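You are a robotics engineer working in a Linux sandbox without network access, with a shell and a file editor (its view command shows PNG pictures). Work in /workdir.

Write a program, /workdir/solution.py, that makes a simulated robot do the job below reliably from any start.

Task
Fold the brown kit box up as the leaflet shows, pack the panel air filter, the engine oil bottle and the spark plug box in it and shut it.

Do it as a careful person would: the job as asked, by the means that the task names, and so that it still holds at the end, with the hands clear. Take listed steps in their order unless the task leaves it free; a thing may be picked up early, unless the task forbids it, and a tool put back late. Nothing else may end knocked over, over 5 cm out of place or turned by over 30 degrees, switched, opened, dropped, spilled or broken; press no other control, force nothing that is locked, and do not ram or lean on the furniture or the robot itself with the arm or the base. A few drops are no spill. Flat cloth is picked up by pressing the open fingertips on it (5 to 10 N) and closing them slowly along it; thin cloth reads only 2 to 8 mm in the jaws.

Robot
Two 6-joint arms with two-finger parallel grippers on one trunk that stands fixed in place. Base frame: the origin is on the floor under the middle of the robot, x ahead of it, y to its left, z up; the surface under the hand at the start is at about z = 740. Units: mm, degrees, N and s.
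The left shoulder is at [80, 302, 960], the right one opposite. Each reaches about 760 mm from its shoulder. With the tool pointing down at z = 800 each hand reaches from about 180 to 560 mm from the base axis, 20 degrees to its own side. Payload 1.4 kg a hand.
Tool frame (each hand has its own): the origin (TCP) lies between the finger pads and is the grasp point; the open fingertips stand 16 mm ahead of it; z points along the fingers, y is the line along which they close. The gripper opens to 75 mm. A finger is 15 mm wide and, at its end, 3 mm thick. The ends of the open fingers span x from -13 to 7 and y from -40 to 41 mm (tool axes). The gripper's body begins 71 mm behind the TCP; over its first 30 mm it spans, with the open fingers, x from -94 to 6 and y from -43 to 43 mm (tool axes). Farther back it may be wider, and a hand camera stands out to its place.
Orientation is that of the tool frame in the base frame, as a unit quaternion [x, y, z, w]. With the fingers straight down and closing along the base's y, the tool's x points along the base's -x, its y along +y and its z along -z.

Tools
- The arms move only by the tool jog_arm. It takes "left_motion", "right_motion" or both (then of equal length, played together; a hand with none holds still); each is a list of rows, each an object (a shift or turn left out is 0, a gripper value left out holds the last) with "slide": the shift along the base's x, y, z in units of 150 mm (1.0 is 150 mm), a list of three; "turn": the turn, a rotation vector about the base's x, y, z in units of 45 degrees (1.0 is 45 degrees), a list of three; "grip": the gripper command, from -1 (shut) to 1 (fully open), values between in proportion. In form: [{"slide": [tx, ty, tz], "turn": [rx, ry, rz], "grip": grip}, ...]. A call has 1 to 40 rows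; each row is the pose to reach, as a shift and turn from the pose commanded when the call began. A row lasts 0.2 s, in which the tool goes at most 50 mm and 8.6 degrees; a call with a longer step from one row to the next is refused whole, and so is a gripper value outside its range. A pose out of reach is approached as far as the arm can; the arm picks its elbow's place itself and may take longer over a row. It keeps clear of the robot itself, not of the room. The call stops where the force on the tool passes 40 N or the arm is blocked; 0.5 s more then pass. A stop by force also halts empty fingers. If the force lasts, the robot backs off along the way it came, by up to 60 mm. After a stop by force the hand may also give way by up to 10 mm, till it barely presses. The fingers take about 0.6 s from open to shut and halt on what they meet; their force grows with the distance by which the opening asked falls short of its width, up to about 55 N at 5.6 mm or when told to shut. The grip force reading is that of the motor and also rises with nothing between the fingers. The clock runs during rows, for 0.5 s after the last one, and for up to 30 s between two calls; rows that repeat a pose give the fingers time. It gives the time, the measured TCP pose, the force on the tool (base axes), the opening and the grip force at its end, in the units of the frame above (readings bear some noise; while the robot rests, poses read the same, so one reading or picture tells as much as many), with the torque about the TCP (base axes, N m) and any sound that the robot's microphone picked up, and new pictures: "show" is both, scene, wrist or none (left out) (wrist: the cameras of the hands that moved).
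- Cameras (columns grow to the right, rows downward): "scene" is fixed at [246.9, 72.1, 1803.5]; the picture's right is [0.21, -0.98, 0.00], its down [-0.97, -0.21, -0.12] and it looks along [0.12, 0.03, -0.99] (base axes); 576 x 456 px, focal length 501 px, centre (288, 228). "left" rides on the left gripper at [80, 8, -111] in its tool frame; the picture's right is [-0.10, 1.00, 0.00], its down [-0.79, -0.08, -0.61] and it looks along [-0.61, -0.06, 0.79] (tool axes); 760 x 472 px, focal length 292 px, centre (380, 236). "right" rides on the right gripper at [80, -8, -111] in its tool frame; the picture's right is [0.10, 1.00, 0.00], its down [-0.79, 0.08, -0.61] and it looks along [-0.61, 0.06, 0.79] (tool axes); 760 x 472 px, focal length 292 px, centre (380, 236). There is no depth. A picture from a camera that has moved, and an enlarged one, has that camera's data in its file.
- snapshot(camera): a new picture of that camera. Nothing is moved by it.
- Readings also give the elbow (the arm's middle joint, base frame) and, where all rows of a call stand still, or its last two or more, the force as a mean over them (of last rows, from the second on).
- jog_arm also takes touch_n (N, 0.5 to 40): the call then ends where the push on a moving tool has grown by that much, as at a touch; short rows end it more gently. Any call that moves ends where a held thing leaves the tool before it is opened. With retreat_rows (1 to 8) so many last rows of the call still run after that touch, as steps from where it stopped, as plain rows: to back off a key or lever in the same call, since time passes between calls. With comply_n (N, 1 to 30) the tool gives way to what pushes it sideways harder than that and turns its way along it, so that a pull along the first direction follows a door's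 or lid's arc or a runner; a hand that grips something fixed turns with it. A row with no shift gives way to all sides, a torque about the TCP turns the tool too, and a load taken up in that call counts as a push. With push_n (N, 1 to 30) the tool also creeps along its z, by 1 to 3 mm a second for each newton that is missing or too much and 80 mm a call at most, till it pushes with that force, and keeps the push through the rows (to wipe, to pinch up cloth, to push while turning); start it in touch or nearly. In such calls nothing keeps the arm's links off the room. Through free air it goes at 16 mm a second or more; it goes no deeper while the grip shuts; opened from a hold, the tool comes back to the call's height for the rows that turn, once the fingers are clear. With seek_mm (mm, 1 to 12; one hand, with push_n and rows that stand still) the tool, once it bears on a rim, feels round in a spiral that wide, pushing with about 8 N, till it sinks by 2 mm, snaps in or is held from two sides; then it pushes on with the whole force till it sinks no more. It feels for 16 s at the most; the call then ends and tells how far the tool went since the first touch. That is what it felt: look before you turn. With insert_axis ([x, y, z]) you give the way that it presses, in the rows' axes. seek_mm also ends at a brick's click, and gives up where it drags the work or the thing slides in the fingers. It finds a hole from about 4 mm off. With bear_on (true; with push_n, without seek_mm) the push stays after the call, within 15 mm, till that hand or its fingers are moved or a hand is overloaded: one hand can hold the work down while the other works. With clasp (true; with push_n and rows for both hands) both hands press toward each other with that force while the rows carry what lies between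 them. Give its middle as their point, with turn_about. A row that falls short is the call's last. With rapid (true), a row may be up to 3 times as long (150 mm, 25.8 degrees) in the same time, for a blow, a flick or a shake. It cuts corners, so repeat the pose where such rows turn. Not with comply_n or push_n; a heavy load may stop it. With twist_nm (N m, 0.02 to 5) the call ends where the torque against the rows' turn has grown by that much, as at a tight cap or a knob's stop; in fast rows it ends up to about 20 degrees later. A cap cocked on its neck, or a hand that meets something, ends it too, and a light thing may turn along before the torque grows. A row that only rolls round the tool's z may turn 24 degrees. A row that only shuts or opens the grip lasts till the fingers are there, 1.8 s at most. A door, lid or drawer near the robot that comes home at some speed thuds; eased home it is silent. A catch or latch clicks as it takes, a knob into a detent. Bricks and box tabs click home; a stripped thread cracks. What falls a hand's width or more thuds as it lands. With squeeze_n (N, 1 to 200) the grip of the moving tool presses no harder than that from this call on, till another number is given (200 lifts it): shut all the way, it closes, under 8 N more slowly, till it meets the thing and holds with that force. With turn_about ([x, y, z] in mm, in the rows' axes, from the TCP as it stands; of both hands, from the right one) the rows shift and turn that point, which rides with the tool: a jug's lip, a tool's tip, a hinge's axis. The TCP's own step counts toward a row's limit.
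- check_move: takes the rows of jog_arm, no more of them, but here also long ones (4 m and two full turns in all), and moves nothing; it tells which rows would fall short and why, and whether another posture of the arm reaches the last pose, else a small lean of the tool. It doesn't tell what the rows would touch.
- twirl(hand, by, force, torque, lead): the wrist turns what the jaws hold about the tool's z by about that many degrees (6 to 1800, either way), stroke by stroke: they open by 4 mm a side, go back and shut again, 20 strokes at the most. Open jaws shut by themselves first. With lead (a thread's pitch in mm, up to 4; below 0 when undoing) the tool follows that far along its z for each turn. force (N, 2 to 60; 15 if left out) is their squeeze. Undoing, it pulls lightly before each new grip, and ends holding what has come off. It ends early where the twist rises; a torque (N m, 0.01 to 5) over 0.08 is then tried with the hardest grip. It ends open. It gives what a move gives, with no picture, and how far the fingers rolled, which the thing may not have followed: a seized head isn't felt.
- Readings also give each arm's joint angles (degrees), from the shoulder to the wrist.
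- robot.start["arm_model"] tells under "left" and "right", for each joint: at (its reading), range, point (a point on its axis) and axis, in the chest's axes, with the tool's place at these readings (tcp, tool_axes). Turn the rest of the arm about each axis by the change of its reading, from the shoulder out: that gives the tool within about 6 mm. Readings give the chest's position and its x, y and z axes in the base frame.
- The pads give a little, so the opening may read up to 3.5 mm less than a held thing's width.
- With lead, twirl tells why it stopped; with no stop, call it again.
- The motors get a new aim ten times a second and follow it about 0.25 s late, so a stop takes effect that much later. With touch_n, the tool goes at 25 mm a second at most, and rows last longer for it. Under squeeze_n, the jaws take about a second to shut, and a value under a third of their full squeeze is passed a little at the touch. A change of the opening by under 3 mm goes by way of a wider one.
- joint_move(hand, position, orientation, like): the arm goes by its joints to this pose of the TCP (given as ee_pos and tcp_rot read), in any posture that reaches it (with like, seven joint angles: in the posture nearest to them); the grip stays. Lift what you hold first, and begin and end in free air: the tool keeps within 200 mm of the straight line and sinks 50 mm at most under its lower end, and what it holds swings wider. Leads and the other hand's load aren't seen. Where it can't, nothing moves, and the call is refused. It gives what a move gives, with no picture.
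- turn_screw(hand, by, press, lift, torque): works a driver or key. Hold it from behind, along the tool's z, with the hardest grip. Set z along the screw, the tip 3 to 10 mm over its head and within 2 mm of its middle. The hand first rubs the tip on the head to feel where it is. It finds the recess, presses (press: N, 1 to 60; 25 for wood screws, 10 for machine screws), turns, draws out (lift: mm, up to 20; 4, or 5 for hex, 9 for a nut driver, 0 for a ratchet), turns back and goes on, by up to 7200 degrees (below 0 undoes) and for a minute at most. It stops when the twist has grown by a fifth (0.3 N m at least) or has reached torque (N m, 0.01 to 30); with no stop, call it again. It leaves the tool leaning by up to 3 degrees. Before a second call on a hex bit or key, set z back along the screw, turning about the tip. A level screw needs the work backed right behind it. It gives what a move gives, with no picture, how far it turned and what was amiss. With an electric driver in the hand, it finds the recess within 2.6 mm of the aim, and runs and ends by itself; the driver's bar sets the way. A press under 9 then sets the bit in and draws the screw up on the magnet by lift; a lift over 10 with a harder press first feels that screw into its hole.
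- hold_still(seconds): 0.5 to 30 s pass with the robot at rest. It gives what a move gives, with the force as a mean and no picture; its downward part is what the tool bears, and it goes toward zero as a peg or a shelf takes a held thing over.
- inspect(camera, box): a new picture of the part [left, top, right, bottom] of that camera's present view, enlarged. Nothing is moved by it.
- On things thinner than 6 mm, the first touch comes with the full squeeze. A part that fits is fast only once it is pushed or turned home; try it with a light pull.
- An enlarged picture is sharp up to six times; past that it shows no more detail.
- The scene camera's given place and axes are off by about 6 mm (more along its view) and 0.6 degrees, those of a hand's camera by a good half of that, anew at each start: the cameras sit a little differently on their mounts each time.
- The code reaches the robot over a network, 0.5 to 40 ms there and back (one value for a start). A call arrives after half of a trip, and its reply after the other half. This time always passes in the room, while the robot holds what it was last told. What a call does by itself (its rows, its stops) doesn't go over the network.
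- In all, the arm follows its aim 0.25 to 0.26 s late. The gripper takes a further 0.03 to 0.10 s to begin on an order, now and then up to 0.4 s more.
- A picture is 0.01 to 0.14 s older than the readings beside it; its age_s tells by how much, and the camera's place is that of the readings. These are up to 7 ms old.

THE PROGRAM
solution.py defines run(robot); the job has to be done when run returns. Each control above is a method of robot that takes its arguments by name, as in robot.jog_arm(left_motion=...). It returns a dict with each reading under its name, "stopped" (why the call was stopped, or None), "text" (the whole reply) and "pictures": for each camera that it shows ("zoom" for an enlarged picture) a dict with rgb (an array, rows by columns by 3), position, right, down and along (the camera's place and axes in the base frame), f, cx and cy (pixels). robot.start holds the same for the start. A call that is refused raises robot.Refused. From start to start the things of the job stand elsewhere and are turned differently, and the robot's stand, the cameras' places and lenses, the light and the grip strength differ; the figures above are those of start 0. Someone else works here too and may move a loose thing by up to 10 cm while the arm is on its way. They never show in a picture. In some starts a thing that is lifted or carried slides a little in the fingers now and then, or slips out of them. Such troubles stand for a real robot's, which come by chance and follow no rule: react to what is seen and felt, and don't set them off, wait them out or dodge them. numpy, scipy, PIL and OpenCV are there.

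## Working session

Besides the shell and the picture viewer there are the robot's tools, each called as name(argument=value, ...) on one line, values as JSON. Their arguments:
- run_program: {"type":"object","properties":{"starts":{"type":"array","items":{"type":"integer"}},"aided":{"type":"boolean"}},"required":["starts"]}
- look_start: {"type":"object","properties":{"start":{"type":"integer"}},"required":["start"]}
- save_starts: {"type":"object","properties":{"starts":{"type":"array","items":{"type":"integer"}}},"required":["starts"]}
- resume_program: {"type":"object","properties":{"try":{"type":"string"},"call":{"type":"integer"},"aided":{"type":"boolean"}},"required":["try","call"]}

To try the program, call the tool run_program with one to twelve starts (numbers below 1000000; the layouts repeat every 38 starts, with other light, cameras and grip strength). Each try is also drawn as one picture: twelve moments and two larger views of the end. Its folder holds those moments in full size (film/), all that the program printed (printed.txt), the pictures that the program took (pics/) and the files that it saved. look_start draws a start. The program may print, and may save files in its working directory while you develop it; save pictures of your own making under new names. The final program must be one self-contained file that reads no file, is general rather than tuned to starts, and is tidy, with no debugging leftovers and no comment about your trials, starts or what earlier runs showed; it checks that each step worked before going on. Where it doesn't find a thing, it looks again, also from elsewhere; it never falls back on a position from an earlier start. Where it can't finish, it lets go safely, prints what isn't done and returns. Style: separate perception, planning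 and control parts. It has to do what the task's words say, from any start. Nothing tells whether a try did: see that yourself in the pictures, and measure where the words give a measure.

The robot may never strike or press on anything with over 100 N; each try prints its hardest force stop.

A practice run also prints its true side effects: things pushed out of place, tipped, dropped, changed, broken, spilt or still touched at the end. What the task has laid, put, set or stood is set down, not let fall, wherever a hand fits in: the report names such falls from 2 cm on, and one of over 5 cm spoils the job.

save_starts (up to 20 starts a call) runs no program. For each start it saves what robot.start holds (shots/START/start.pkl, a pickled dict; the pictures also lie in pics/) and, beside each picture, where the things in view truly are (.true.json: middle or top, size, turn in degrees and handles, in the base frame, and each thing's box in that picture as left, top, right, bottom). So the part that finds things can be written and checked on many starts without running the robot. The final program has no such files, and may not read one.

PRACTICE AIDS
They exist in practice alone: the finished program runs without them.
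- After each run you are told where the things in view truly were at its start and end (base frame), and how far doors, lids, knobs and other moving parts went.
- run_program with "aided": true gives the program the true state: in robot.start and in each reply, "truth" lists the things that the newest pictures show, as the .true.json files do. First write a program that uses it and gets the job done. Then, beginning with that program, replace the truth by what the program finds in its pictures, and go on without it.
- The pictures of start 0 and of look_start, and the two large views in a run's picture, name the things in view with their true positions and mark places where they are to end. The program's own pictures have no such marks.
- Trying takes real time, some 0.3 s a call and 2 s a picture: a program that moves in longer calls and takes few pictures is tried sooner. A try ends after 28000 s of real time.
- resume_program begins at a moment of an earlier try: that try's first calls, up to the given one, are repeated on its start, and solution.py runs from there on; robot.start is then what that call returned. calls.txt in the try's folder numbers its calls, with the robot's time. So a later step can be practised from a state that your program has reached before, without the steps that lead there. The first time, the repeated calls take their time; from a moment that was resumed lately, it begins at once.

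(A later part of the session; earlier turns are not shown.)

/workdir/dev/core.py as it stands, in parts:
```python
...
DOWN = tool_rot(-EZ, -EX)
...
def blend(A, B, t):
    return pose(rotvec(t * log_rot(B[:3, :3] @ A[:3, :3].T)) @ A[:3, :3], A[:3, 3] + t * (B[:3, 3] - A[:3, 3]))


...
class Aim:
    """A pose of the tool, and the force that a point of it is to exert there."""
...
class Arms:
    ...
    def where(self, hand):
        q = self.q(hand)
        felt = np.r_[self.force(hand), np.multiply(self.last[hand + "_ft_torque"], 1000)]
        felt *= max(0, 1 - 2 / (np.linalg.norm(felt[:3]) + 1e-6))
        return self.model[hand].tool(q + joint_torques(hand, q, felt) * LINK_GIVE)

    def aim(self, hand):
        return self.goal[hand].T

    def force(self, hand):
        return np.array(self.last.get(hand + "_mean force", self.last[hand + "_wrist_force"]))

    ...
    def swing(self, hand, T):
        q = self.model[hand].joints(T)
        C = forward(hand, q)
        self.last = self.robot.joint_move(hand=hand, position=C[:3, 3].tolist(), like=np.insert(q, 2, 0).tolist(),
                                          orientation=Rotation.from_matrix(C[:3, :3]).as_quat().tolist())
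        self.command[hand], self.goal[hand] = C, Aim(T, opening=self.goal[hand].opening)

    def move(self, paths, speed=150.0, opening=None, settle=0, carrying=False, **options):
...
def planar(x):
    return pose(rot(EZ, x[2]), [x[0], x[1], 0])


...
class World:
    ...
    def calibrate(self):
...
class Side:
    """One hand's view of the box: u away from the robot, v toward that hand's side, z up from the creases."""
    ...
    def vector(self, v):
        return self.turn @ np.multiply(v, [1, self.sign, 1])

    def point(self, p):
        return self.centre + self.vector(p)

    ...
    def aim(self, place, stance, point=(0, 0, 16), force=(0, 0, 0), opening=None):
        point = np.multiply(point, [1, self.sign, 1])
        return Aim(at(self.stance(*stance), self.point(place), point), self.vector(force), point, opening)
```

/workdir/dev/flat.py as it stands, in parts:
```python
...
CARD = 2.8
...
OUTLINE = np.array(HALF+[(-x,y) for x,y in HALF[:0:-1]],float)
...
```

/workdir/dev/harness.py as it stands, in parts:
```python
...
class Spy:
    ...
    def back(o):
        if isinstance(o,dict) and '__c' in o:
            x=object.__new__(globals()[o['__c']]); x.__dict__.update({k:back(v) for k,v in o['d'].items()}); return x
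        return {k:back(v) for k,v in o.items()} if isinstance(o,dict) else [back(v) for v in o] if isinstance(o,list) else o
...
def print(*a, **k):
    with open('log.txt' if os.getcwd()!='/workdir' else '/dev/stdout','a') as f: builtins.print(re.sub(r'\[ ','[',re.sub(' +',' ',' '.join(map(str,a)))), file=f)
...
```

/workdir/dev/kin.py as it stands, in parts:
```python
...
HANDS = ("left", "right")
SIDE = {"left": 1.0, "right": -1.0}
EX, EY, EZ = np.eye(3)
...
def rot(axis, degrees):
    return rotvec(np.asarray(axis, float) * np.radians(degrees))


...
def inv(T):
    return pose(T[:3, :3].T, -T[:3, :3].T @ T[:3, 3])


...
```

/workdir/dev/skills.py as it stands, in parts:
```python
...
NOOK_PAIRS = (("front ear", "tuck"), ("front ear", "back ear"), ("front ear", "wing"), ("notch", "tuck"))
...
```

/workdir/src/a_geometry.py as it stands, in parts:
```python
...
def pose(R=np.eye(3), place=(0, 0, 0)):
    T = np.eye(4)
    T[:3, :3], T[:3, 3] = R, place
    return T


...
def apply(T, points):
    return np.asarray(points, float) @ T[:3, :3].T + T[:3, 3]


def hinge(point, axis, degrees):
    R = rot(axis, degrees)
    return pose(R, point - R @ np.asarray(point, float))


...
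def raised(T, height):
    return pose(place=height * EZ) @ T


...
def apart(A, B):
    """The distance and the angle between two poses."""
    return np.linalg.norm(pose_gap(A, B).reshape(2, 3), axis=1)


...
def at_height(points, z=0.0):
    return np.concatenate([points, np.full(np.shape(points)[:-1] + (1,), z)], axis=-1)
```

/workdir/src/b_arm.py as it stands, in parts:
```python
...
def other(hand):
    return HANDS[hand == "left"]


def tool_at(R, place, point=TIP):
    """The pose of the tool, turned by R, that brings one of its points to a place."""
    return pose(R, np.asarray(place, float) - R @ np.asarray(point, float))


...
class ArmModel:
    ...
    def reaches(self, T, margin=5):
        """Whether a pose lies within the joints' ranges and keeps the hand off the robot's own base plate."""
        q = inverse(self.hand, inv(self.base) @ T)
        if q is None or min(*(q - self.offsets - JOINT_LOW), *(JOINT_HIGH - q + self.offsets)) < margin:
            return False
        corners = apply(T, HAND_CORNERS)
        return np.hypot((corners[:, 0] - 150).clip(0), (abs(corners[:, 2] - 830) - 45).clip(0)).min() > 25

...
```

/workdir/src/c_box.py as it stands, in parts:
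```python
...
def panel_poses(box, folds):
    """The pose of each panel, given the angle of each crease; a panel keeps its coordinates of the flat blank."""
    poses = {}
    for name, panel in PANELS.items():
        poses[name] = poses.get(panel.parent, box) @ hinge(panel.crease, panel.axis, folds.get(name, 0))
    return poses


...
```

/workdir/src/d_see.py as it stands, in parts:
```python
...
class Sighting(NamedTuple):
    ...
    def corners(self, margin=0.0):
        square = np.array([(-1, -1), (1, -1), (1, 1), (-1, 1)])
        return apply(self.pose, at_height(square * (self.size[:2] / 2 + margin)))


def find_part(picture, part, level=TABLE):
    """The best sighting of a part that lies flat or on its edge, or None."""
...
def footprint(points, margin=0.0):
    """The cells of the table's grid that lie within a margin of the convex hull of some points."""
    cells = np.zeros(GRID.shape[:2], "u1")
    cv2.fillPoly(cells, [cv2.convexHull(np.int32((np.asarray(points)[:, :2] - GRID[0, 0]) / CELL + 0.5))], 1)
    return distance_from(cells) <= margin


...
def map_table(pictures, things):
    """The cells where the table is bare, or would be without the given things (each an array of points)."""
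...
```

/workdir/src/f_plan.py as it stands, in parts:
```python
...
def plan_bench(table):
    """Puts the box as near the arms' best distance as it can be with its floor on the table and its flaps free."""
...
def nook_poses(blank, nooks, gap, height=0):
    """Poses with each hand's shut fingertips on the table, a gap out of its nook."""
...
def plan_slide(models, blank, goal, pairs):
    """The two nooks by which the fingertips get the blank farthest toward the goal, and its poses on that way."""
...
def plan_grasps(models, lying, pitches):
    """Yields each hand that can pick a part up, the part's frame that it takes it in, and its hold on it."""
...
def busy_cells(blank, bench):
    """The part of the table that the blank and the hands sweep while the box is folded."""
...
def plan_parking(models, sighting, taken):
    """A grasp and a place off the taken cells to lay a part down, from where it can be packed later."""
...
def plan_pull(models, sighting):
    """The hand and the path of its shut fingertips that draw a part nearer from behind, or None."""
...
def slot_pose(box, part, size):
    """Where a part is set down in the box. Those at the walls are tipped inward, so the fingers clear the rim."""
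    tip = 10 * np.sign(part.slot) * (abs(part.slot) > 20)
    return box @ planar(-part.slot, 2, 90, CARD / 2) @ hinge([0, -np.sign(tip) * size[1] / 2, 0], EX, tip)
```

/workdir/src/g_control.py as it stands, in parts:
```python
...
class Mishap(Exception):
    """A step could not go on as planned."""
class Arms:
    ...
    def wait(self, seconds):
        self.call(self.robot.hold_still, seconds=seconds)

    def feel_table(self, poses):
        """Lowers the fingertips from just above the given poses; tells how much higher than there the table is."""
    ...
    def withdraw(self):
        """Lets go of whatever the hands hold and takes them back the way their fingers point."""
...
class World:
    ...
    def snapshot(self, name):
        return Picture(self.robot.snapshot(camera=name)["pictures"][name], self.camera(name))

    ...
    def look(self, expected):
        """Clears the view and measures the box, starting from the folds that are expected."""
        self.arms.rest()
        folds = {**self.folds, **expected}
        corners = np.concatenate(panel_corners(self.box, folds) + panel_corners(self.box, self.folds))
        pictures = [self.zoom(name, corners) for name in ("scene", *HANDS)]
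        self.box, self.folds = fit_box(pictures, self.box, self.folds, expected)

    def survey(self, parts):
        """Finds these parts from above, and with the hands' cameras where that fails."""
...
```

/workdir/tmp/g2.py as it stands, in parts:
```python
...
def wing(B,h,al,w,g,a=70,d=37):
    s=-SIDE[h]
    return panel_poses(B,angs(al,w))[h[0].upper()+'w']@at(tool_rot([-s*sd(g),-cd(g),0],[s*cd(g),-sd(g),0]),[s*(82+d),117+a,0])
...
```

```bash
cd /workdir; cat > src/h_skills.py <<'E'
# ======================================================================================================
# Control: handling the parts
# ======================================================================================================

def take_part(world, part, hand, frame, hold):
    """Looks at a part once more from just above it and grips it. Gives the frame that it was taken in."""
    arms = world.arms
    arms.swing(hand, raised(frame @ hold, HOVER))
    arms.grip(hand, 75)
    seen = find_part(world.snapshot(hand), part)
    if seen is None:
        raise Mishap(f"the {part.name} isn't under the hand")
    found = min((seen.pose, seen.pose @ planar(0, 0, 180)), key=lambda T: apart(T, frame)[1])
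    if apart(found, frame).max() > 25 or not arms.model[hand].reaches(found @ hold, 1):
        raise Mishap(f"the {part.name} has moved")
    arms.move({hand: [raised(found @ hold, seen.size[2] + 8), found @ hold]})
    arms.grip(hand, 0, squeeze=PART_SQUEEZE)
    if abs(arms.opening(hand) - seen.size[1]) > 6:
        raise Mishap(f"the fingers missed the {part.name}")
    return found


def carry_part(world, part, hand, path):
    """Takes the held part along a path and sets it down at the end, or back at the start if the way is blocked."""
    arms, width, passed = world.arms, world.arms.opening(hand), [world.arms.goal[hand].T]
    try:
        for T in path[:-1]:
            arms.move({hand: T}, carrying=True)
            passed.append(T)
        arms.move({hand: path[-1]}, speed=70, carrying=True)
        if arms.where(hand)[2, 3] > path[-1][2, 3] + 7:
            raise Mishap(f"something lies under the {part.name}")
    except Mishap:
        if arms.opening(hand) > width - 4:
            arms.move({hand: passed[::-1]}, speed=100, carrying=True)
        raise
    arms.grip(hand, width + 8)
    arms.move({hand: raised(path[-1], 80)})


def carrying_height(world):
    return 12 + max(seen.size[2] for seen in world.parts.values())


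def pull_part(world, part):
    plan = plan_pull(world.arms.model, world.parts[part])
    if plan is None:
        raise Mishap(f"the {part.name} is out of reach")
    hand, path = plan
    world.arms.swing(hand, path[0])
    world.arms.grip(hand, 0)
    world.arms.move({hand: path[1:]}, speed=80)


def park_part(world, part):
    """Lays a part down beside the place of work, turned so that it can be packed from there."""
    plan = plan_parking(world.arms.model, world.parts[part], taken_cells(world, part))
    if plan is None:
        return pull_part(world, part)
    hand, frame, hold, spot = plan
    frame, height = take_part(world, part, hand, frame, hold), carrying_height(world)
    return carry_part(world, part, hand, [raised(frame @ hold, height), raised(spot @ hold, height), spot @ hold])


def pack_part(world, part):
    seen = world.parts[part]
    grasp = next(plan_grasps(world.arms.model, seen.pose, (PACKING_PITCH, 35)), None)
    if grasp is None:
        park_part(world, part)
        return
    hand, frame, hold = grasp
    frame, height = take_part(world, part, hand, frame, hold), carrying_height(world)
    slot, beside = slot_pose(world.box, part, seen.size), world.box @ planar(-170 * SIDE[hand], -8, 90)
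    way = [raised(frame, height), raised(beside, 72), raised(slot @ planar(-6, 0, 0), 70), raised(slot, 45), slot]
    carry_part(world, part, hand, [T @ hold for T in way])
    world.arms.move({hand: raised(beside @ planar(-30, 0, 0) @ hold, 110)})


# ======================================================================================================
# Control: moving the blank and raising its front and back walls
# ======================================================================================================

def slide_blank(world):
    """Slides the flat blank between two fingertips that stand on the table."""
    arms, flat = world.arms, max(world.folds.values()) < 7
    plan = plan_slide(arms.model, world.box, world.bench.crosswise, world.table, NOOK_PAIRS if flat else NOOK_PAIRS[:1])
    if plan is None:
        raise Mishap("the blank is out of the hands' reach")
    nooks, way = plan
    first, last = nook_poses(way[0], nooks, 14), nook_poses(way[-1], nooks, 14)
    along = [first] + [nook_poses(station, nooks, -4) for station in way]
    for hand in HANDS:
        arms.swing(hand, raised(first[hand], 60))
    arms.move({hand: Aim(raised(first[hand], 10), opening=0) for hand in HANDS}, settle=3)
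    levels = arms.feel_table(first)
    arms.move({hand: [raised(poses[hand], levels[hand] - 0.2) for poses in along] for hand in HANDS}, speed=60)
    world.box = way[-1]
    arms.move({hand: [raised(blend(along[-1][hand], last[hand], 0.5), 3), raised(last[hand], 50)] for hand in HANDS})


def arc(u, crease, radius, angle, behind=0.0):
    """A place behind a flap that turns up about a crease along u."""
    return np.array([u, crease + radius * cos(angle) + behind * sin(angle), radius * sin(angle) - behind * cos(angle)])


def arc_force(angle, turning, inward=0.0):
    return np.array([0, -turning * sin(angle) - inward * cos(angle), turning * cos(angle) - inward * sin(angle)])


class Pin:
    """A shut hand that pins the box to the table with its fingertips."""

    def __init__(self, world, hand, place, stance, point=(6, 2, 16), press=20):
        self.arms, self.hand, self.side = world.arms, hand, Side(world.box, hand)
        self.place, self.stance, self.point, self.press = np.add(place, CARD / 2 * EZ), stance, point, press

    def above(self, height, outward=0):
        return self.side.aim(self.place + [0, outward, height], self.stance, self.point, opening=0)

    def against(self, force=(0, 0, 0)):
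        """Presses down and takes up most of the force that the other hand exerts."""
        return self.side.aim(self.place, self.stance, self.point, (-0.7 * force[0], 0.7 * force[1], -self.press), 0)

    def take(self):
        self.arms.move({self.hand: self.above(12)}, settle=2)
        self.arms.move({self.hand: [self.above(-1.5), self.against()]}, speed=80)

    def leave(self, height=80, outward=0):
        self.arms.move({self.hand: [self.above(0), self.above(12), self.above(height, outward)]})


def pry(world, hand, pin, u, length, lift, stages, curl=0.0):
    """Lifts a flat flap by friction on its cut edge, so far that it keeps a gap for a fingertip."""
    arms, side = world.arms, Side(world.box, hand)

    def pad(angle, gap=0, height=0, force=(0, 0, 0)):
        radius = length * (1 - curl * (angle / 40) ** 2) + gap
        return side.aim(arc(u, 59, radius, angle, CARD / 2) + height * EZ, (0, 5.5), (0, 20, 16), force, 40)

    arms.swing(hand, pad(0, 6, 70).T)
    arms.move({hand: pad(0, 5, 10)}, settle=1)
    level = arms.feel_table({hand: pad(0, 5).T})[hand]
    for top, thrust in stages:
        arms.move({hand: [pad(0, 5, level - 1), pad(0, -8, level - 1)]}, speed=40)
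        angles = np.r_[0, np.linspace(0, top, 5)]
        forces = [arc_force(angle, lift * min(1, angle / 14) - 3 * (angle == 0), thrust) for angle in angles]
        arms.move({hand: [pad(angle, 0, level, force) for angle, force in zip(angles, forces)],
                   pin.hand: [pin.against(force) for force in forces]}, speed=90)
        arms.move({hand: [pad(top / 3, force=arc_force(0, 0, thrust / 2)), pad(top / 4, 8)],
                   pin.hand: [pin.against()] * 2}, speed=80)
    arms.move({hand: [pad(0, 14, 45), pad(0, 20, 130)]})


def pry_front_wall(world):
    pin = Pin(world, "right", (-25, 20, 0), (15, 25), (6, 0, 16), 22)
    world.arms.swing(pin.hand, pin.above(90).T)
    pin.take()
    pry(world, "left", pin, -25, 58.4, 4.7, ((19, 14), (32, 12)))
    pin.leave(90)


def pry_lid(world):
    pin = Pin(world, "left", (-20, 15, 0), (20, 55))
    world.arms.swing(pin.hand, pin.above(80).T)
    pin.take()
    pry(world, "right", pin, -20, WALL + LID + TUCK, 1.3, ((26, 7.5), (42, 7)), 0.08)
    pin.leave()


class Pusher:
    """A shut hand whose tip gets under the front or back wall and turns it about its crease."""

    def __init__(self, world, hand, u, last_lean):
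        self.arms, self.hand, self.side = world.arms, hand, Side(world.box, hand)
        self.u, self.last_lean = u, last_lean

    def tip(self, v, z, lean=58, force=(0, 0, 0)):
        return self.side.aim((self.u, v, z), (20, lean), (3, 0, 16), force, 0)

    def behind(self, angle, force=(0, 0, 0)):
        return self.tip(*arc(0, 59, 49, angle, 4)[1:], np.interp(angle, (20, 138), (58, self.last_lean)), force)

    def wedge(self, pin):
        self.arms.move({self.hand: self.tip(126, 3)}, speed=80)
        self.arms.move({self.hand: [self.tip(116, 3), self.tip(108, 4)],
                        pin.hand: [pin.against(), pin.against((0, -8, 0))]}, speed=60)

    def turn(self, pin, first, last):
        angles = np.linspace(first, last, 2 + int((last - first) / 10))
        forces = [arc_force(angle, min(5.3, (angle - first) / 4 + 1)) for angle in angles]
        self.arms.move({self.hand: list(map(self.behind, angles, forces)), pin.hand: list(map(pin.against, forces))},
                       speed=80)

    def release(self, pin, last):
        angles = np.linspace(last, 0.45 * last, 6)[1:]
        self.arms.move({self.hand: list(map(self.behind, angles)), pin.hand: [pin.against()] * 5}, speed=100)


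def fold_back_wall(world):
    """Lifts the lid out of the way and bends the back wall well past upright, since it springs back."""
    arms, push = world.arms, Pusher(world, "right", -20, 35)
    pin = Pin(world, "left", (-10, 5, 0), (0, 50), (0, 2, 16))
    arms.swing(pin.hand, pin.above(80).T)
    arms.swing(push.hand, push.tip(330, 70, 50).T)
    pin.take()
    arms.move({push.hand: [push.tip(315, 20, 50), push.tip(300, 8)]}, settle=1)
    lifting = ((20, 140), (40, 140), (58, 130), (66, 95), (66, 40))
    arms.move({push.hand: [push.tip(255, 12)] + [push.tip(*arc(0, 117, r, angle, 3)[1:]) for angle, r in lifting]})
    push.wedge(pin)
    push.turn(pin, 12, 80)
    push.release(pin, 80)
    pin.leave(15)
    pin = Pin(world, "left", (-10, 45, 0), (0, 54), (0, 2, 16))
    pin.take()
    push.turn(pin, 40, 145)
    pin.leave(25, 30)
    arms.move({pin.hand: [pin.side.aim(arc(-10, -14, 95, angle, 3) + 36 * EZ, (10, 70)) for angle in (15, 35, 55, 70)]})
    arms.wait(3)
    arms.move({pin.hand: pin.above(40, 30)})
    pin.take()
    push.release(pin, 145)
    arms.move({push.hand: [push.tip(140, 30), push.tip(260, 80, 40)]})
    pin.leave(70, 100)


def over_the_lid(world):
    """The way of the right hand to the middle of the box that lies crosswise."""
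    side = Side(world.box, "right")
    return [side.aim((-60, 260, 260), (28, 20)).T, side.aim((-35, 10, 250), (28, 0)).T]


def fold_front_wall(world):
    arms, push = world.arms, Pusher(world, "left", -30, 52)
    pin = Pin(world, "right", (-30, 10, 0), (28, 0), (6, 0, 16))
    arms.swing(push.hand, push.tip(170, 80).T)
    arms.move({pin.hand: over_the_lid(world) + [pin.above(150)]})
    pin.take()
    arms.move({push.hand: push.tip(140, 25)}, settle=1)
    push.wedge(pin)
    push.turn(pin, 12, 145)
    arms.wait(8)
    push.release(pin, 145)
    arms.move({push.hand: [push.tip(140, 40), push.tip(200, 120, 40)]})
    pin.leave(100)
    arms.move({pin.hand: over_the_lid(world)[::-1]})


def carry_box(world):
    """Takes the box by its front wall and sets it down facing the robot."""
    arms, start, goal, wall = world.arms, world.box, world.bench.facing, world.folds["front"]
    crosswise = apart(start, goal)[1] > 40
    grasp = rot(EX, 90 - wall) @ rot(EY, 25) @ rot(EZ, 180) @ DOWN

    def grip(box, height, opening=None):
        return Aim(box @ tool_at(grasp, (40, -59 - height * cos(wall), height * sin(wall))), opening=opening)

    if crosswise:
        arms.move({"right": over_the_lid(world)})
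    else:
        arms.swing("right", grip(start, 110).T)
    arms.move({"right": grip(start, 90, 60)}, settle=1)
    arms.move({"right": grip(start, 30)})
    arms.pinch("right", "the front wall")
    arms.move({"right": [grip(blend(start, goal, t), 31) for t in np.linspace(0, 1, 9)]}, speed=80, carrying=True)
    world.box = goal
    arms.grip("right", 50)
    arms.move({"right": grip(goal, 120)})


# ======================================================================================================
# Control: the ears and the side walls
# ======================================================================================================

# Pitch, lean, turn and roll of the hand with the back (1) or front (-1) ear at 0, 60, 110 and 150 degrees.
EAR_STANCES = {1: ((10, 35, 35, 38), (55, 45, 20, 5), (0, 0, 0, 0), (0, -15, -45, -60)),
               -1: ((35, 25, 5, -5), (10, 20, 25, 24), (0, 0, 0, 0), (-60, -55, -40, -20))}


def ear_aim(side, end, angle, push=0):
    """The shut fingertips behind the back or front ear as it stands at an angle."""
    wall, radius, height = 80 - 4 * end, np.interp(angle, (60, 110), (44, 41)), np.interp(angle, (80, 140), (24, 10))
    _, v, inward = arc(0, 90, radius, angle, 4)
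    place = end * (59 + height * cos(wall) - inward * sin(wall)), v, height * sin(wall) + inward * cos(wall)
    stance = [np.interp(angle, (0, 60, 110, 150), values) for values in EAR_STANCES[end]]
    return side.aim(place, stance, force=(-end * push * cos(angle), -push * sin(angle), 0), opening=0)


def fold_ears(world, hand):
    """Lays those ears of one side that still stand out flat against their walls, from where they spring back."""
    arms, side = world.arms, Side(world.box, hand)
    pin = Pin(world, other(hand), (-10, 125, 0), (20, 30), press=14)
    arms.swing(pin.hand, pin.above(90).T)
    pin.take()

    def fold(end, far, near):
        start = ear_aim(side, end, -25)
        arms.swing(hand, pose(place=side.vector(far)) @ start.T)
        arms.move({hand: [Aim(pose(place=side.vector(near)) @ start.T, opening=0), start]})
        arms.move({hand: [ear_aim(side, end, angle, np.clip(angle / 15, 0, 1.5)) for angle in range(-10, 171, 15)]})
        arms.wait(6)

    if world.folds[hand + " back ear"] < EAR_IN:
        fold(1, (-10, 50, 65), (0, 30, 0))
        arms.move({hand: [ear_aim(side, 1, angle) for angle in range(150, 59, -15)] + [side.aim((0, 150, 80), (30, 30))]})
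    if world.folds[hand + " front ear"] < EAR_IN:
        fold(-1, (0, 0, 80), (0, 0, 45))
        way_back = ((150, 8), (130, 18), (110, 20), (90, 22), (90, 70))
        arms.move({hand: [raised(ear_aim(side, -1, angle).T, z) for angle, z in way_back]})
    pin.leave(90)


def wall_aim(side, angle, push=0):
    """Angles up to 90 raise the outer wall; the next 180 roll the inner wall over with the inner finger."""
    radius, behind = np.interp(angle, (195, 240, 265), (43, 39, 30)), np.interp(angle, (150, 200), (4, 1.4))
    outer, rim = min(angle, 90), angle - max(angle - 90, 0) / 2
    place = arc(0, 93.2, WALL, outer) + arc(0, 0, 6.8, rim) + arc(0, 0, radius, angle, behind)
    opening = max(0, np.interp(angle, (110, 160), (0, 1)) * (np.interp(angle, (180, 230), (104, 95)) - place[1]))
    stance = np.interp(angle, (20, 130), (15, 34)), np.interp(angle, (20, 90, 170, 215), (58, 45, 15, 0))
    return side.aim(place, stance, (0, -opening / 2, 16), arc_force(angle, push), opening)


class Clamp:
    """A hand that grips the box on its own side and can tip it about the outermost edge there."""

    def __init__(self, world, hand, T, edge, point):
        self.arms, self.hand, self.side = world.arms, hand, Side(world.box, hand)
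        self.T, self.edge, self.point = T, edge, apply(inv(T), self.side.point(point))

    def tipped(self, angle):
        return hinge(self.side.point((0, self.edge, 0)), -self.side.sign * self.side.vector(EX), angle) @ self.T

    def against(self, press, force=(0, 0, 0)):
        return Aim(self.T, self.side.vector((0, 0.7 * force[1], -press)), self.point)

    def leave(self):
        self.arms.move({self.hand: self.T})
        self.arms.grip(self.hand, 36)
        self.arms.move({self.hand: raised(self.T, 75)})


def clamp_back_ear(world, hand):
    """Grips the back ear and with it draws the back wall upright."""
    arms, side, corner = world.arms, Side(world.box, hand), (59, 88, 0)

    def grip(wall, height=0, opening=None):
        T = hinge(side.point(corner), side.axes @ EY, 92 - wall) @ side.aim((24, 85, 16), (46, 0, -7)).T
        return Aim(raised(T, height), opening=opening)

    arms.swing(hand, grip(80, 80).T)
    arms.move({hand: [grip(76, 55, 40)] * 3 + [grip(68), grip(68, opening=10)]}, settle=1)
    arms.pinch(hand, "the back ear", squeeze=6)
    arms.move({hand: [grip(74), grip(80), grip(86), grip(92), grip(92, -3), grip(92)]}, speed=50)
    arms.pinch(hand, "the back ear")
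    return Clamp(world, hand, grip(87.5).T, 215, corner)


def clamp_side_wall(world, hand):
    T = Side(world.box, hand).aim((0, 90, 36), (25, 0), (0, 0, 0)).T
    world.arms.swing(hand, raised(T, 80))
    world.arms.move({hand: [Aim(raised(T, 54), opening=50)] * 3 + [T]})
    world.arms.pinch(hand, "the side wall", squeeze=25)
    return Clamp(world, hand, T, 95, (0, 90, 36))


def right_front_wall(world, hand):
    """Pinches the front wall upright."""
    arms, side = world.arms, Side(world.box, hand)

    def grip(u, z=30, opening=None):
        return side.aim((u, 42, z), (0, 35, 0, 90), opening=opening)

    arms.swing(hand, grip(-68, 100).T)
    arms.move({hand: [grip(-68, 80, 50)] * 3 + [grip(-68), grip(-63, opening=24), grip(-59, opening=8)]}, settle=1)
    arms.pinch(hand, "the front wall")
    arms.grip(hand, 40)
    arms.move({hand: grip(-59, 110)})


def lock_side_wall(world, hand):
    """Presses on the rim, so that the inner wall's tabs click into the floor."""
    arms, side = world.arms, Side(world.box, hand)
    arms.move({hand: side.aim((0, 88, 72), (15, 0))})
    arms.grip(hand, 0)
    pressing = [side.aim((0, 88, 59.5), (15, 0), (4, 0, 16), (0, 0, -force)) for force in (0, 28, 28, 0)]
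    arms.move({hand: pressing + [side.aim((0, 88, 75), (15, 0)), side.aim((-30, 120, 130), (22, 10))]}, speed=100)


def fold_side_wall(world, hand):
    """Tips the box to get under the side wall, raises it and rolls it over the ears."""
    arms, side, clicks = world.arms, Side(world.box, hand), world.arms.clicks
    if side_stands(world.folds, other(hand)):
        clamp, press = clamp_side_wall(world, other(hand)), 10
    else:
        clamp, press = clamp_back_ear(world, other(hand)), 6
        arms.move({clamp.hand: clamp.against(press)})
        right_front_wall(world, hand)
    arms.swing(hand, side.aim((0, 250, 60), (15, 58)).T)
    arms.move({hand: side.aim((0, 240, 10), (15, 58), opening=0), clamp.hand: clamp.tipped(6)}, settle=2)
    arms.move({hand: side.aim((0, 200, 10), (15, 58))})
    arms.move({clamp.hand: [clamp.T, clamp.against(press)]}, speed=60)
    for angles in (range(15, 211, 15), (225, 240), (250, 260), (270,)):
        pushes = np.interp(angles, (15, 30, 90, 110, 180, 230), (0, 1.5, 1.5, 2.5, 3.5, 0))
        arms.move({hand: [wall_aim(side, angle, push) for angle, push in zip(angles, pushes)],
                   clamp.hand: [clamp.against(press, force) for force in map(arc_force, angles, pushes)]}, speed=80)
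    arms.grip(hand, 0, squeeze=6)
    arms.move({hand: raised(wall_aim(side, 270).T, -20)}, speed=30)
    arms.grip(hand, 30)
    lock_side_wall(world, hand)
    world.clicks[hand] += arms.clicks - clicks
    clamp.leave()


# ======================================================================================================
# Control: the lid
# ======================================================================================================

def flap_aim(box, hand, flap, gape, angle, back=0, opening=None):
    """A grip on the tuck flap or on a hand's own lid wing, or the pose that far back from it."""
    s, name = -SIDE[hand], flap if flap == "tuck" else f"{hand} {flap}"
    slant, x, y = (50, 25, 252) if flap == "tuck" else (40, 121, 189)
    along, across = np.array([-s * sin(slant), -cos(slant), 0]), np.array([s * cos(slant), -sin(slant), 0])
    grip = tool_at(np.c_[across, np.cross(along, across), along], (s * x, y, 0), (0, 0, 16 + back))
    return Aim(panel_poses(box, {"back": 87, "lid": 93 - gape, name: angle})[name] @ grip, opening=opening)


def wing_aims(box, stages, hands=HANDS):
    return {hand: [flap_aim(box, hand, "wing", *stage) for stage in stages] for hand in hands}


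def crease_tuck(world, gape, wing):
    """Bends the tuck flap with the left hand while the right one holds the lid by its wing."""
    arms, box, tuck = world.arms, world.box, world.folds["tuck"]
    arms.swing("left", flap_aim(box, "left", "tuck", gape, tuck, 70).T)
    arms.move({"left": [flap_aim(box, "left", "tuck", gape, tuck, back, 70) for back in (70, 70, 70, 0)]})
    arms.pinch("left", "the tuck flap")
    stages = ((99, 30), (101, 60), (102, 84), (102, 84), (100, 60), (98, 40))
    arms.move({"left": [flap_aim(box, "left", "tuck", *stage) for stage in stages],
               "right": [flap_aim(box, "right", "wing", stage[0], wing) for stage in stages]})
    arms.grip("left", 40)
    arms.move({"left": flap_aim(box, "left", "tuck", *stages[-1], 90)})
    return stages[-1][0]


def on_tuck(side, gape, height=0, push=0):
    """The shut fingertips on the tuck flap, close to its crease."""
    flap = rot(EY, gape - 36)
    place = [62, -20, WALL + height] + rot(EY, gape) @ [-LID, 0, 0] + flap @ [-14, 0, CARD / 2]
    return side.aim(place, (0, 25, 0, 75), (6, 0, 16), -push * flap @ EZ, 0)


def lower_lid(world):
    """Folds the tuck flap and the wings in and lowers the lid till the wings run inside the side walls."""
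    arms, box, gape = world.arms, world.box, gape_of(world.folds)
    sides = {hand: Side(box, hand) for hand in HANDS}

    def take_wing(hand):
        arms.move(wing_aims(box, [(gape, world.folds[hand + " wing"], back, 65) for back in (60, 60, 60, 0)], [hand]))
        arms.pinch(hand, "the lid's wing")

    def leave_wing(hand):
        arms.grip(hand, 24)
        arms.move({hand: [flap_aim(box, hand, "wing", 49, 92, 26), sides[hand].aim((-40, 135, 100), (72, 0))]})

    arms.swing("right", flap_aim(box, "right", "wing", gape, world.folds["right wing"], 60).T)
    take_wing("right")
    if world.folds["tuck"] < 30:
        gape = crease_tuck(world, gape, world.folds["right wing"])
    take_wing("left")
    arms.move(wing_aims(box, ((96, 20), (92, 40), (86, 60), (78, 80), (74, 93))))
    arms.move(wing_aims(box, ((66, 93), (58, 92), (49, 92))))
    leave_wing("right")
    side = sides["right"]
    arms.move({"right": [side.aim((-30, 130, 185), (15, 20, 0, 45), opening=0), on_tuck(side, 49, 35), on_tuck(side, 49, 2)]})
    leave_wing("left")
    arms.move({"left": sides["left"].aim((-60, 200, 130), (45, 15))})
    arms.move({"right": [on_tuck(side, gape, 0, 3) for gape in (45, 35, 25, 15, 8)]}, speed=80)
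    arms.move({"right": [on_tuck(side, 28), on_tuck(side, 40, 15), on_tuck(side, 40, 45)]})


def ramp_aim(side, gape, tuck, push=0, back=0):
    """The sloping back of one finger against the tuck flap's edge, which slides down it as the flap folds."""
    edge = [63, -28, WALL] + rot(EY, gape) @ [-LID, 0, 0] + rot(EY, gape - tuck) @ [-TUCK, 0, CARD / 2]
    roll, nod = np.interp(tuck, (45, 85), (70, 90)), np.interp(tuck, (85, 105), (0, 5))
    place = edge - [back + np.interp(roll, (70, 90), (15, 7)), 0, np.interp(tuck, (40, 105), (13, 17))]
    slope = np.interp(tuck, (45, 105), (38, 15))
    return side.aim(np.maximum(place, [-np.inf, -np.inf, 62]), (0, 15, 0, roll, nod), (0, 15, 16),
                    (push * cos(slope), 0, -push * sin(slope)), 30)


def on_lid(side, gape, height=0, push=0):
    lid = rot(EY, gape)
    return side.aim([62, 42, WALL] + lid @ [-78, 0, CARD / 2 + height], (-8, 52), (6, 2, 16), -push * lid @ EZ, 0)


def tuck_in(world):
    """The right hand folds the tuck flap under and guides it like a shoehorn while the left one lowers the lid."""
    arms, left, right = world.arms, Side(world.box, "left"), Side(world.box, "right")
    gape, tuck = gape_of(world.folds), world.folds["tuck"]
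    nod = np.interp(gape, (30, 36), (8, 12))

    def horn(u, z, opening=0, force=(0, 0, 0)):
        return right.aim((u, -28, z), (0, 15, 0, 90, nod), (0, opening / 2, 16), force, opening)

    pin = Pin(world, "left", (10, 86, WALL), (10, 26), press=24)
    arms.swing("left", pin.above(50, 50).T)
    arms.swing("right", raised(ramp_aim(right, gape, tuck, back=20).T, 80))
    arms.move({"left": pin.above(30, 30)}, settle=2)
    pin.take()
    arms.move({"right": ramp_aim(right, gape, tuck, back=8)})
    stages = [(angle, np.interp(angle, (40, 60, 90), (2, 4, 4.5))) for angle in np.linspace(tuck, 104, 7)]
    arms.move({"right": [ramp_aim(right, gape, *stage) for stage in stages],
               "left": [pin.against((push, 0, 0)) for _, push in stages]}, speed=60)
    arms.move({"right": horn(-56, 50, 30, (3, 0, 0))}, speed=60)
    arms.move({"right": horn(-58, 50, 12, (2, 0, 0))}, speed=60, settle=1)
    arms.pinch("right", "the front wall", squeeze=10)
    pin.leave(40, 20)
    arms.move({"right": horn(-62, 50, 0, (0, 0, -3)), "left": left.aim((15, 110, 140), (5, 45))})
    arms.move({"left": on_lid(left, gape + 6, 15)})
    arms.move({"left": [on_lid(left, gape + 3)] + [on_lid(left, g, 0, 12) for g in np.linspace(gape, 9, 5)]}, speed=30)
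    arms.grip("right", 12)
    arms.move({"right": [horn(-62, 66, 12), horn(-72, 85, 12)]}, speed=60)
    arms.move({"right": right.aim((-80, 100, 140), (0, 25, 0, 90))})
    arms.move({"left": [on_lid(left, 4, 0, 12), on_lid(left, -1, 0, 22)]}, speed=50)
    arms.move({"left": on_lid(left, 0, 70)})


E
cat > src/i_job.py <<'E'
# ======================================================================================================
# The job
# ======================================================================================================

class Step(NamedTuple):
    """A piece of work: what it does, the skill that does it, and the folds that it should leave."""
    name: str
    skill: object
    arguments: tuple = ()
    folds: dict = {}
    tries: int = 4


def wall_step(world):
    folds = world.folds
    for part in sorted(world.parts, key=lambda part: world.parts[part].pose[0, 3]):
        if (footprint(world.parts[part].corners()) & busy_cells(world.box, world.bench)).any():
            return Step(f"move the {part.name} aside", park_part, (part,), tries=6)
    if folds["back"] < 25 and (apart(world.box, world.bench.crosswise) > (22, 6)).any():
        return Step("slide the blank between the hands", slide_blank, tries=9)
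    if folds["front"] < 7:
        return Step("pry the front wall off the table", pry_front_wall, folds={"front": 13})
    if folds["back"] + folds["lid"] < 10:
        return Step("pry the lid off the table", pry_lid, folds={"lid": 18})
    if folds["back"] < WALL_UP:
        return Step("fold the back wall up", fold_back_wall, folds={"back": 76, "lid": 0})
    return Step("fold the front wall up", fold_front_wall, folds={"front": 84})


def next_step(world):
    """The first step of the leaflet that isn't seen to be done."""
    folds = world.folds
    if min(folds["front"], folds["back"]) < WALL_UP:
        return wall_step(world)
    if gape_of(folds) < 4:
        return None
    if gape_of(folds) < 55:
        return Step("tuck the flap in and shut the lid", tuck_in, folds={"lid": 95, "tuck": 84})
    if (apart(world.box, world.bench.facing) > (18, 6)).any():
        return Step("turn the box to face the robot", carry_box, tries=6)
    for hand in HANDS:
        ears = {hand + " front ear": 102, hand + " back ear": 101}
        if min(folds[ear] for ear in ears) < EAR_IN and not side_stands(folds, hand):
            return Step(f"fold the {hand} ears in", fold_ears, (hand,), {**ears, "front": 75, "back": 69})
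    for hand in HANDS:
        if not side_stands(folds, hand):
            square = {f"{hand} {name}": 90 for name in ("front ear", "back ear", "outer", "rim", "inner")}
            return Step(f"roll the {hand} side wall over", fold_side_wall, (hand,), {**square, "front": 85, "back": 86})
    for part in world.parts:
        return Step(f"pack the {part.name}", pack_part, (part,), tries=6)
    return Step("fold the wings in and lower the lid", lower_lid,
                folds={"lid": 59, "tuck": 39, "left wing": 87, "right wing": 87})


def prepare(world):
    for _ in range(3):
        if world.calibrate():
            break
    world.survey(PARTS)
    things = [apply(world.box, at_height(OUTLINE))] + [seen.corners() for seen in world.parts.values()]
    world.table = map_table([world.snapshot(name) for name in ("scene", *HANDS)], things)
    world.bench = plan_bench(world.table)


def work(world):
    tries = collections.Counter()
    while step := next_step(world):
        tries[step.name] += 1
        if tries[step.name] > step.tries:
            raise Mishap(f"could not {step.name}")
        try:
            step.skill(world, *step.arguments)
        except Mishap as mishap:
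            print(f"Trying to {step.name}: {mishap}")
            world.arms.withdraw()
        world.look(step.folds)
        if step.skill in (park_part, pack_part):
            world.survey(list(world.parts))


def run(robot):
    world = World(robot)
    try:
        prepare(world)
        work(world)
        print("The box is folded, packed and shut.")
    except Mishap as mishap:
        print(f"Not done: {mishap}.")
        world.arms.withdraw()
E
grep -n "def tool_rot" -A6 dev/*.py | head -12; grep -n "def grip" -A12 dev/core.py
```

```text
dev/kin.py:97:def tool_rot(z, x):
dev/kin.py-98-    z = unit(z)
dev/kin.py-99-    x = unit(np.asarray(x, float) - z * np.dot(x, z))
dev/kin.py-100-    return np.c_[x, np.cross(z, x), z]
dev/kin.py-101-
dev/kin.py-102-
dev/kin.py-103-def read_pose(r, hand):
186:    def grip(self, hand, opening, **options):
187-        self.last = self.robot.jog_arm(**{hand + "_motion": [{"grip": opening / 37.5 - 1}]}, **options)
188-        self.clicks += str(self.last.get("heard")).count("click")
189-        self.goal[hand].opening = opening
190-        if self.last["stopped"]:
191-            print("  (grip", self.last["stopped"], ")")
192-            self.rebase(hand)
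193-        return self.last[hand + "_opening"]
194-
195-
196-def colour_masks(rgb):
197-    im = cv2.GaussianBlur(rgb.astype('f4'), (0, 0), .7)
198-    r, g, b = im[..., 0], im[..., 1], im[..., 2]
```

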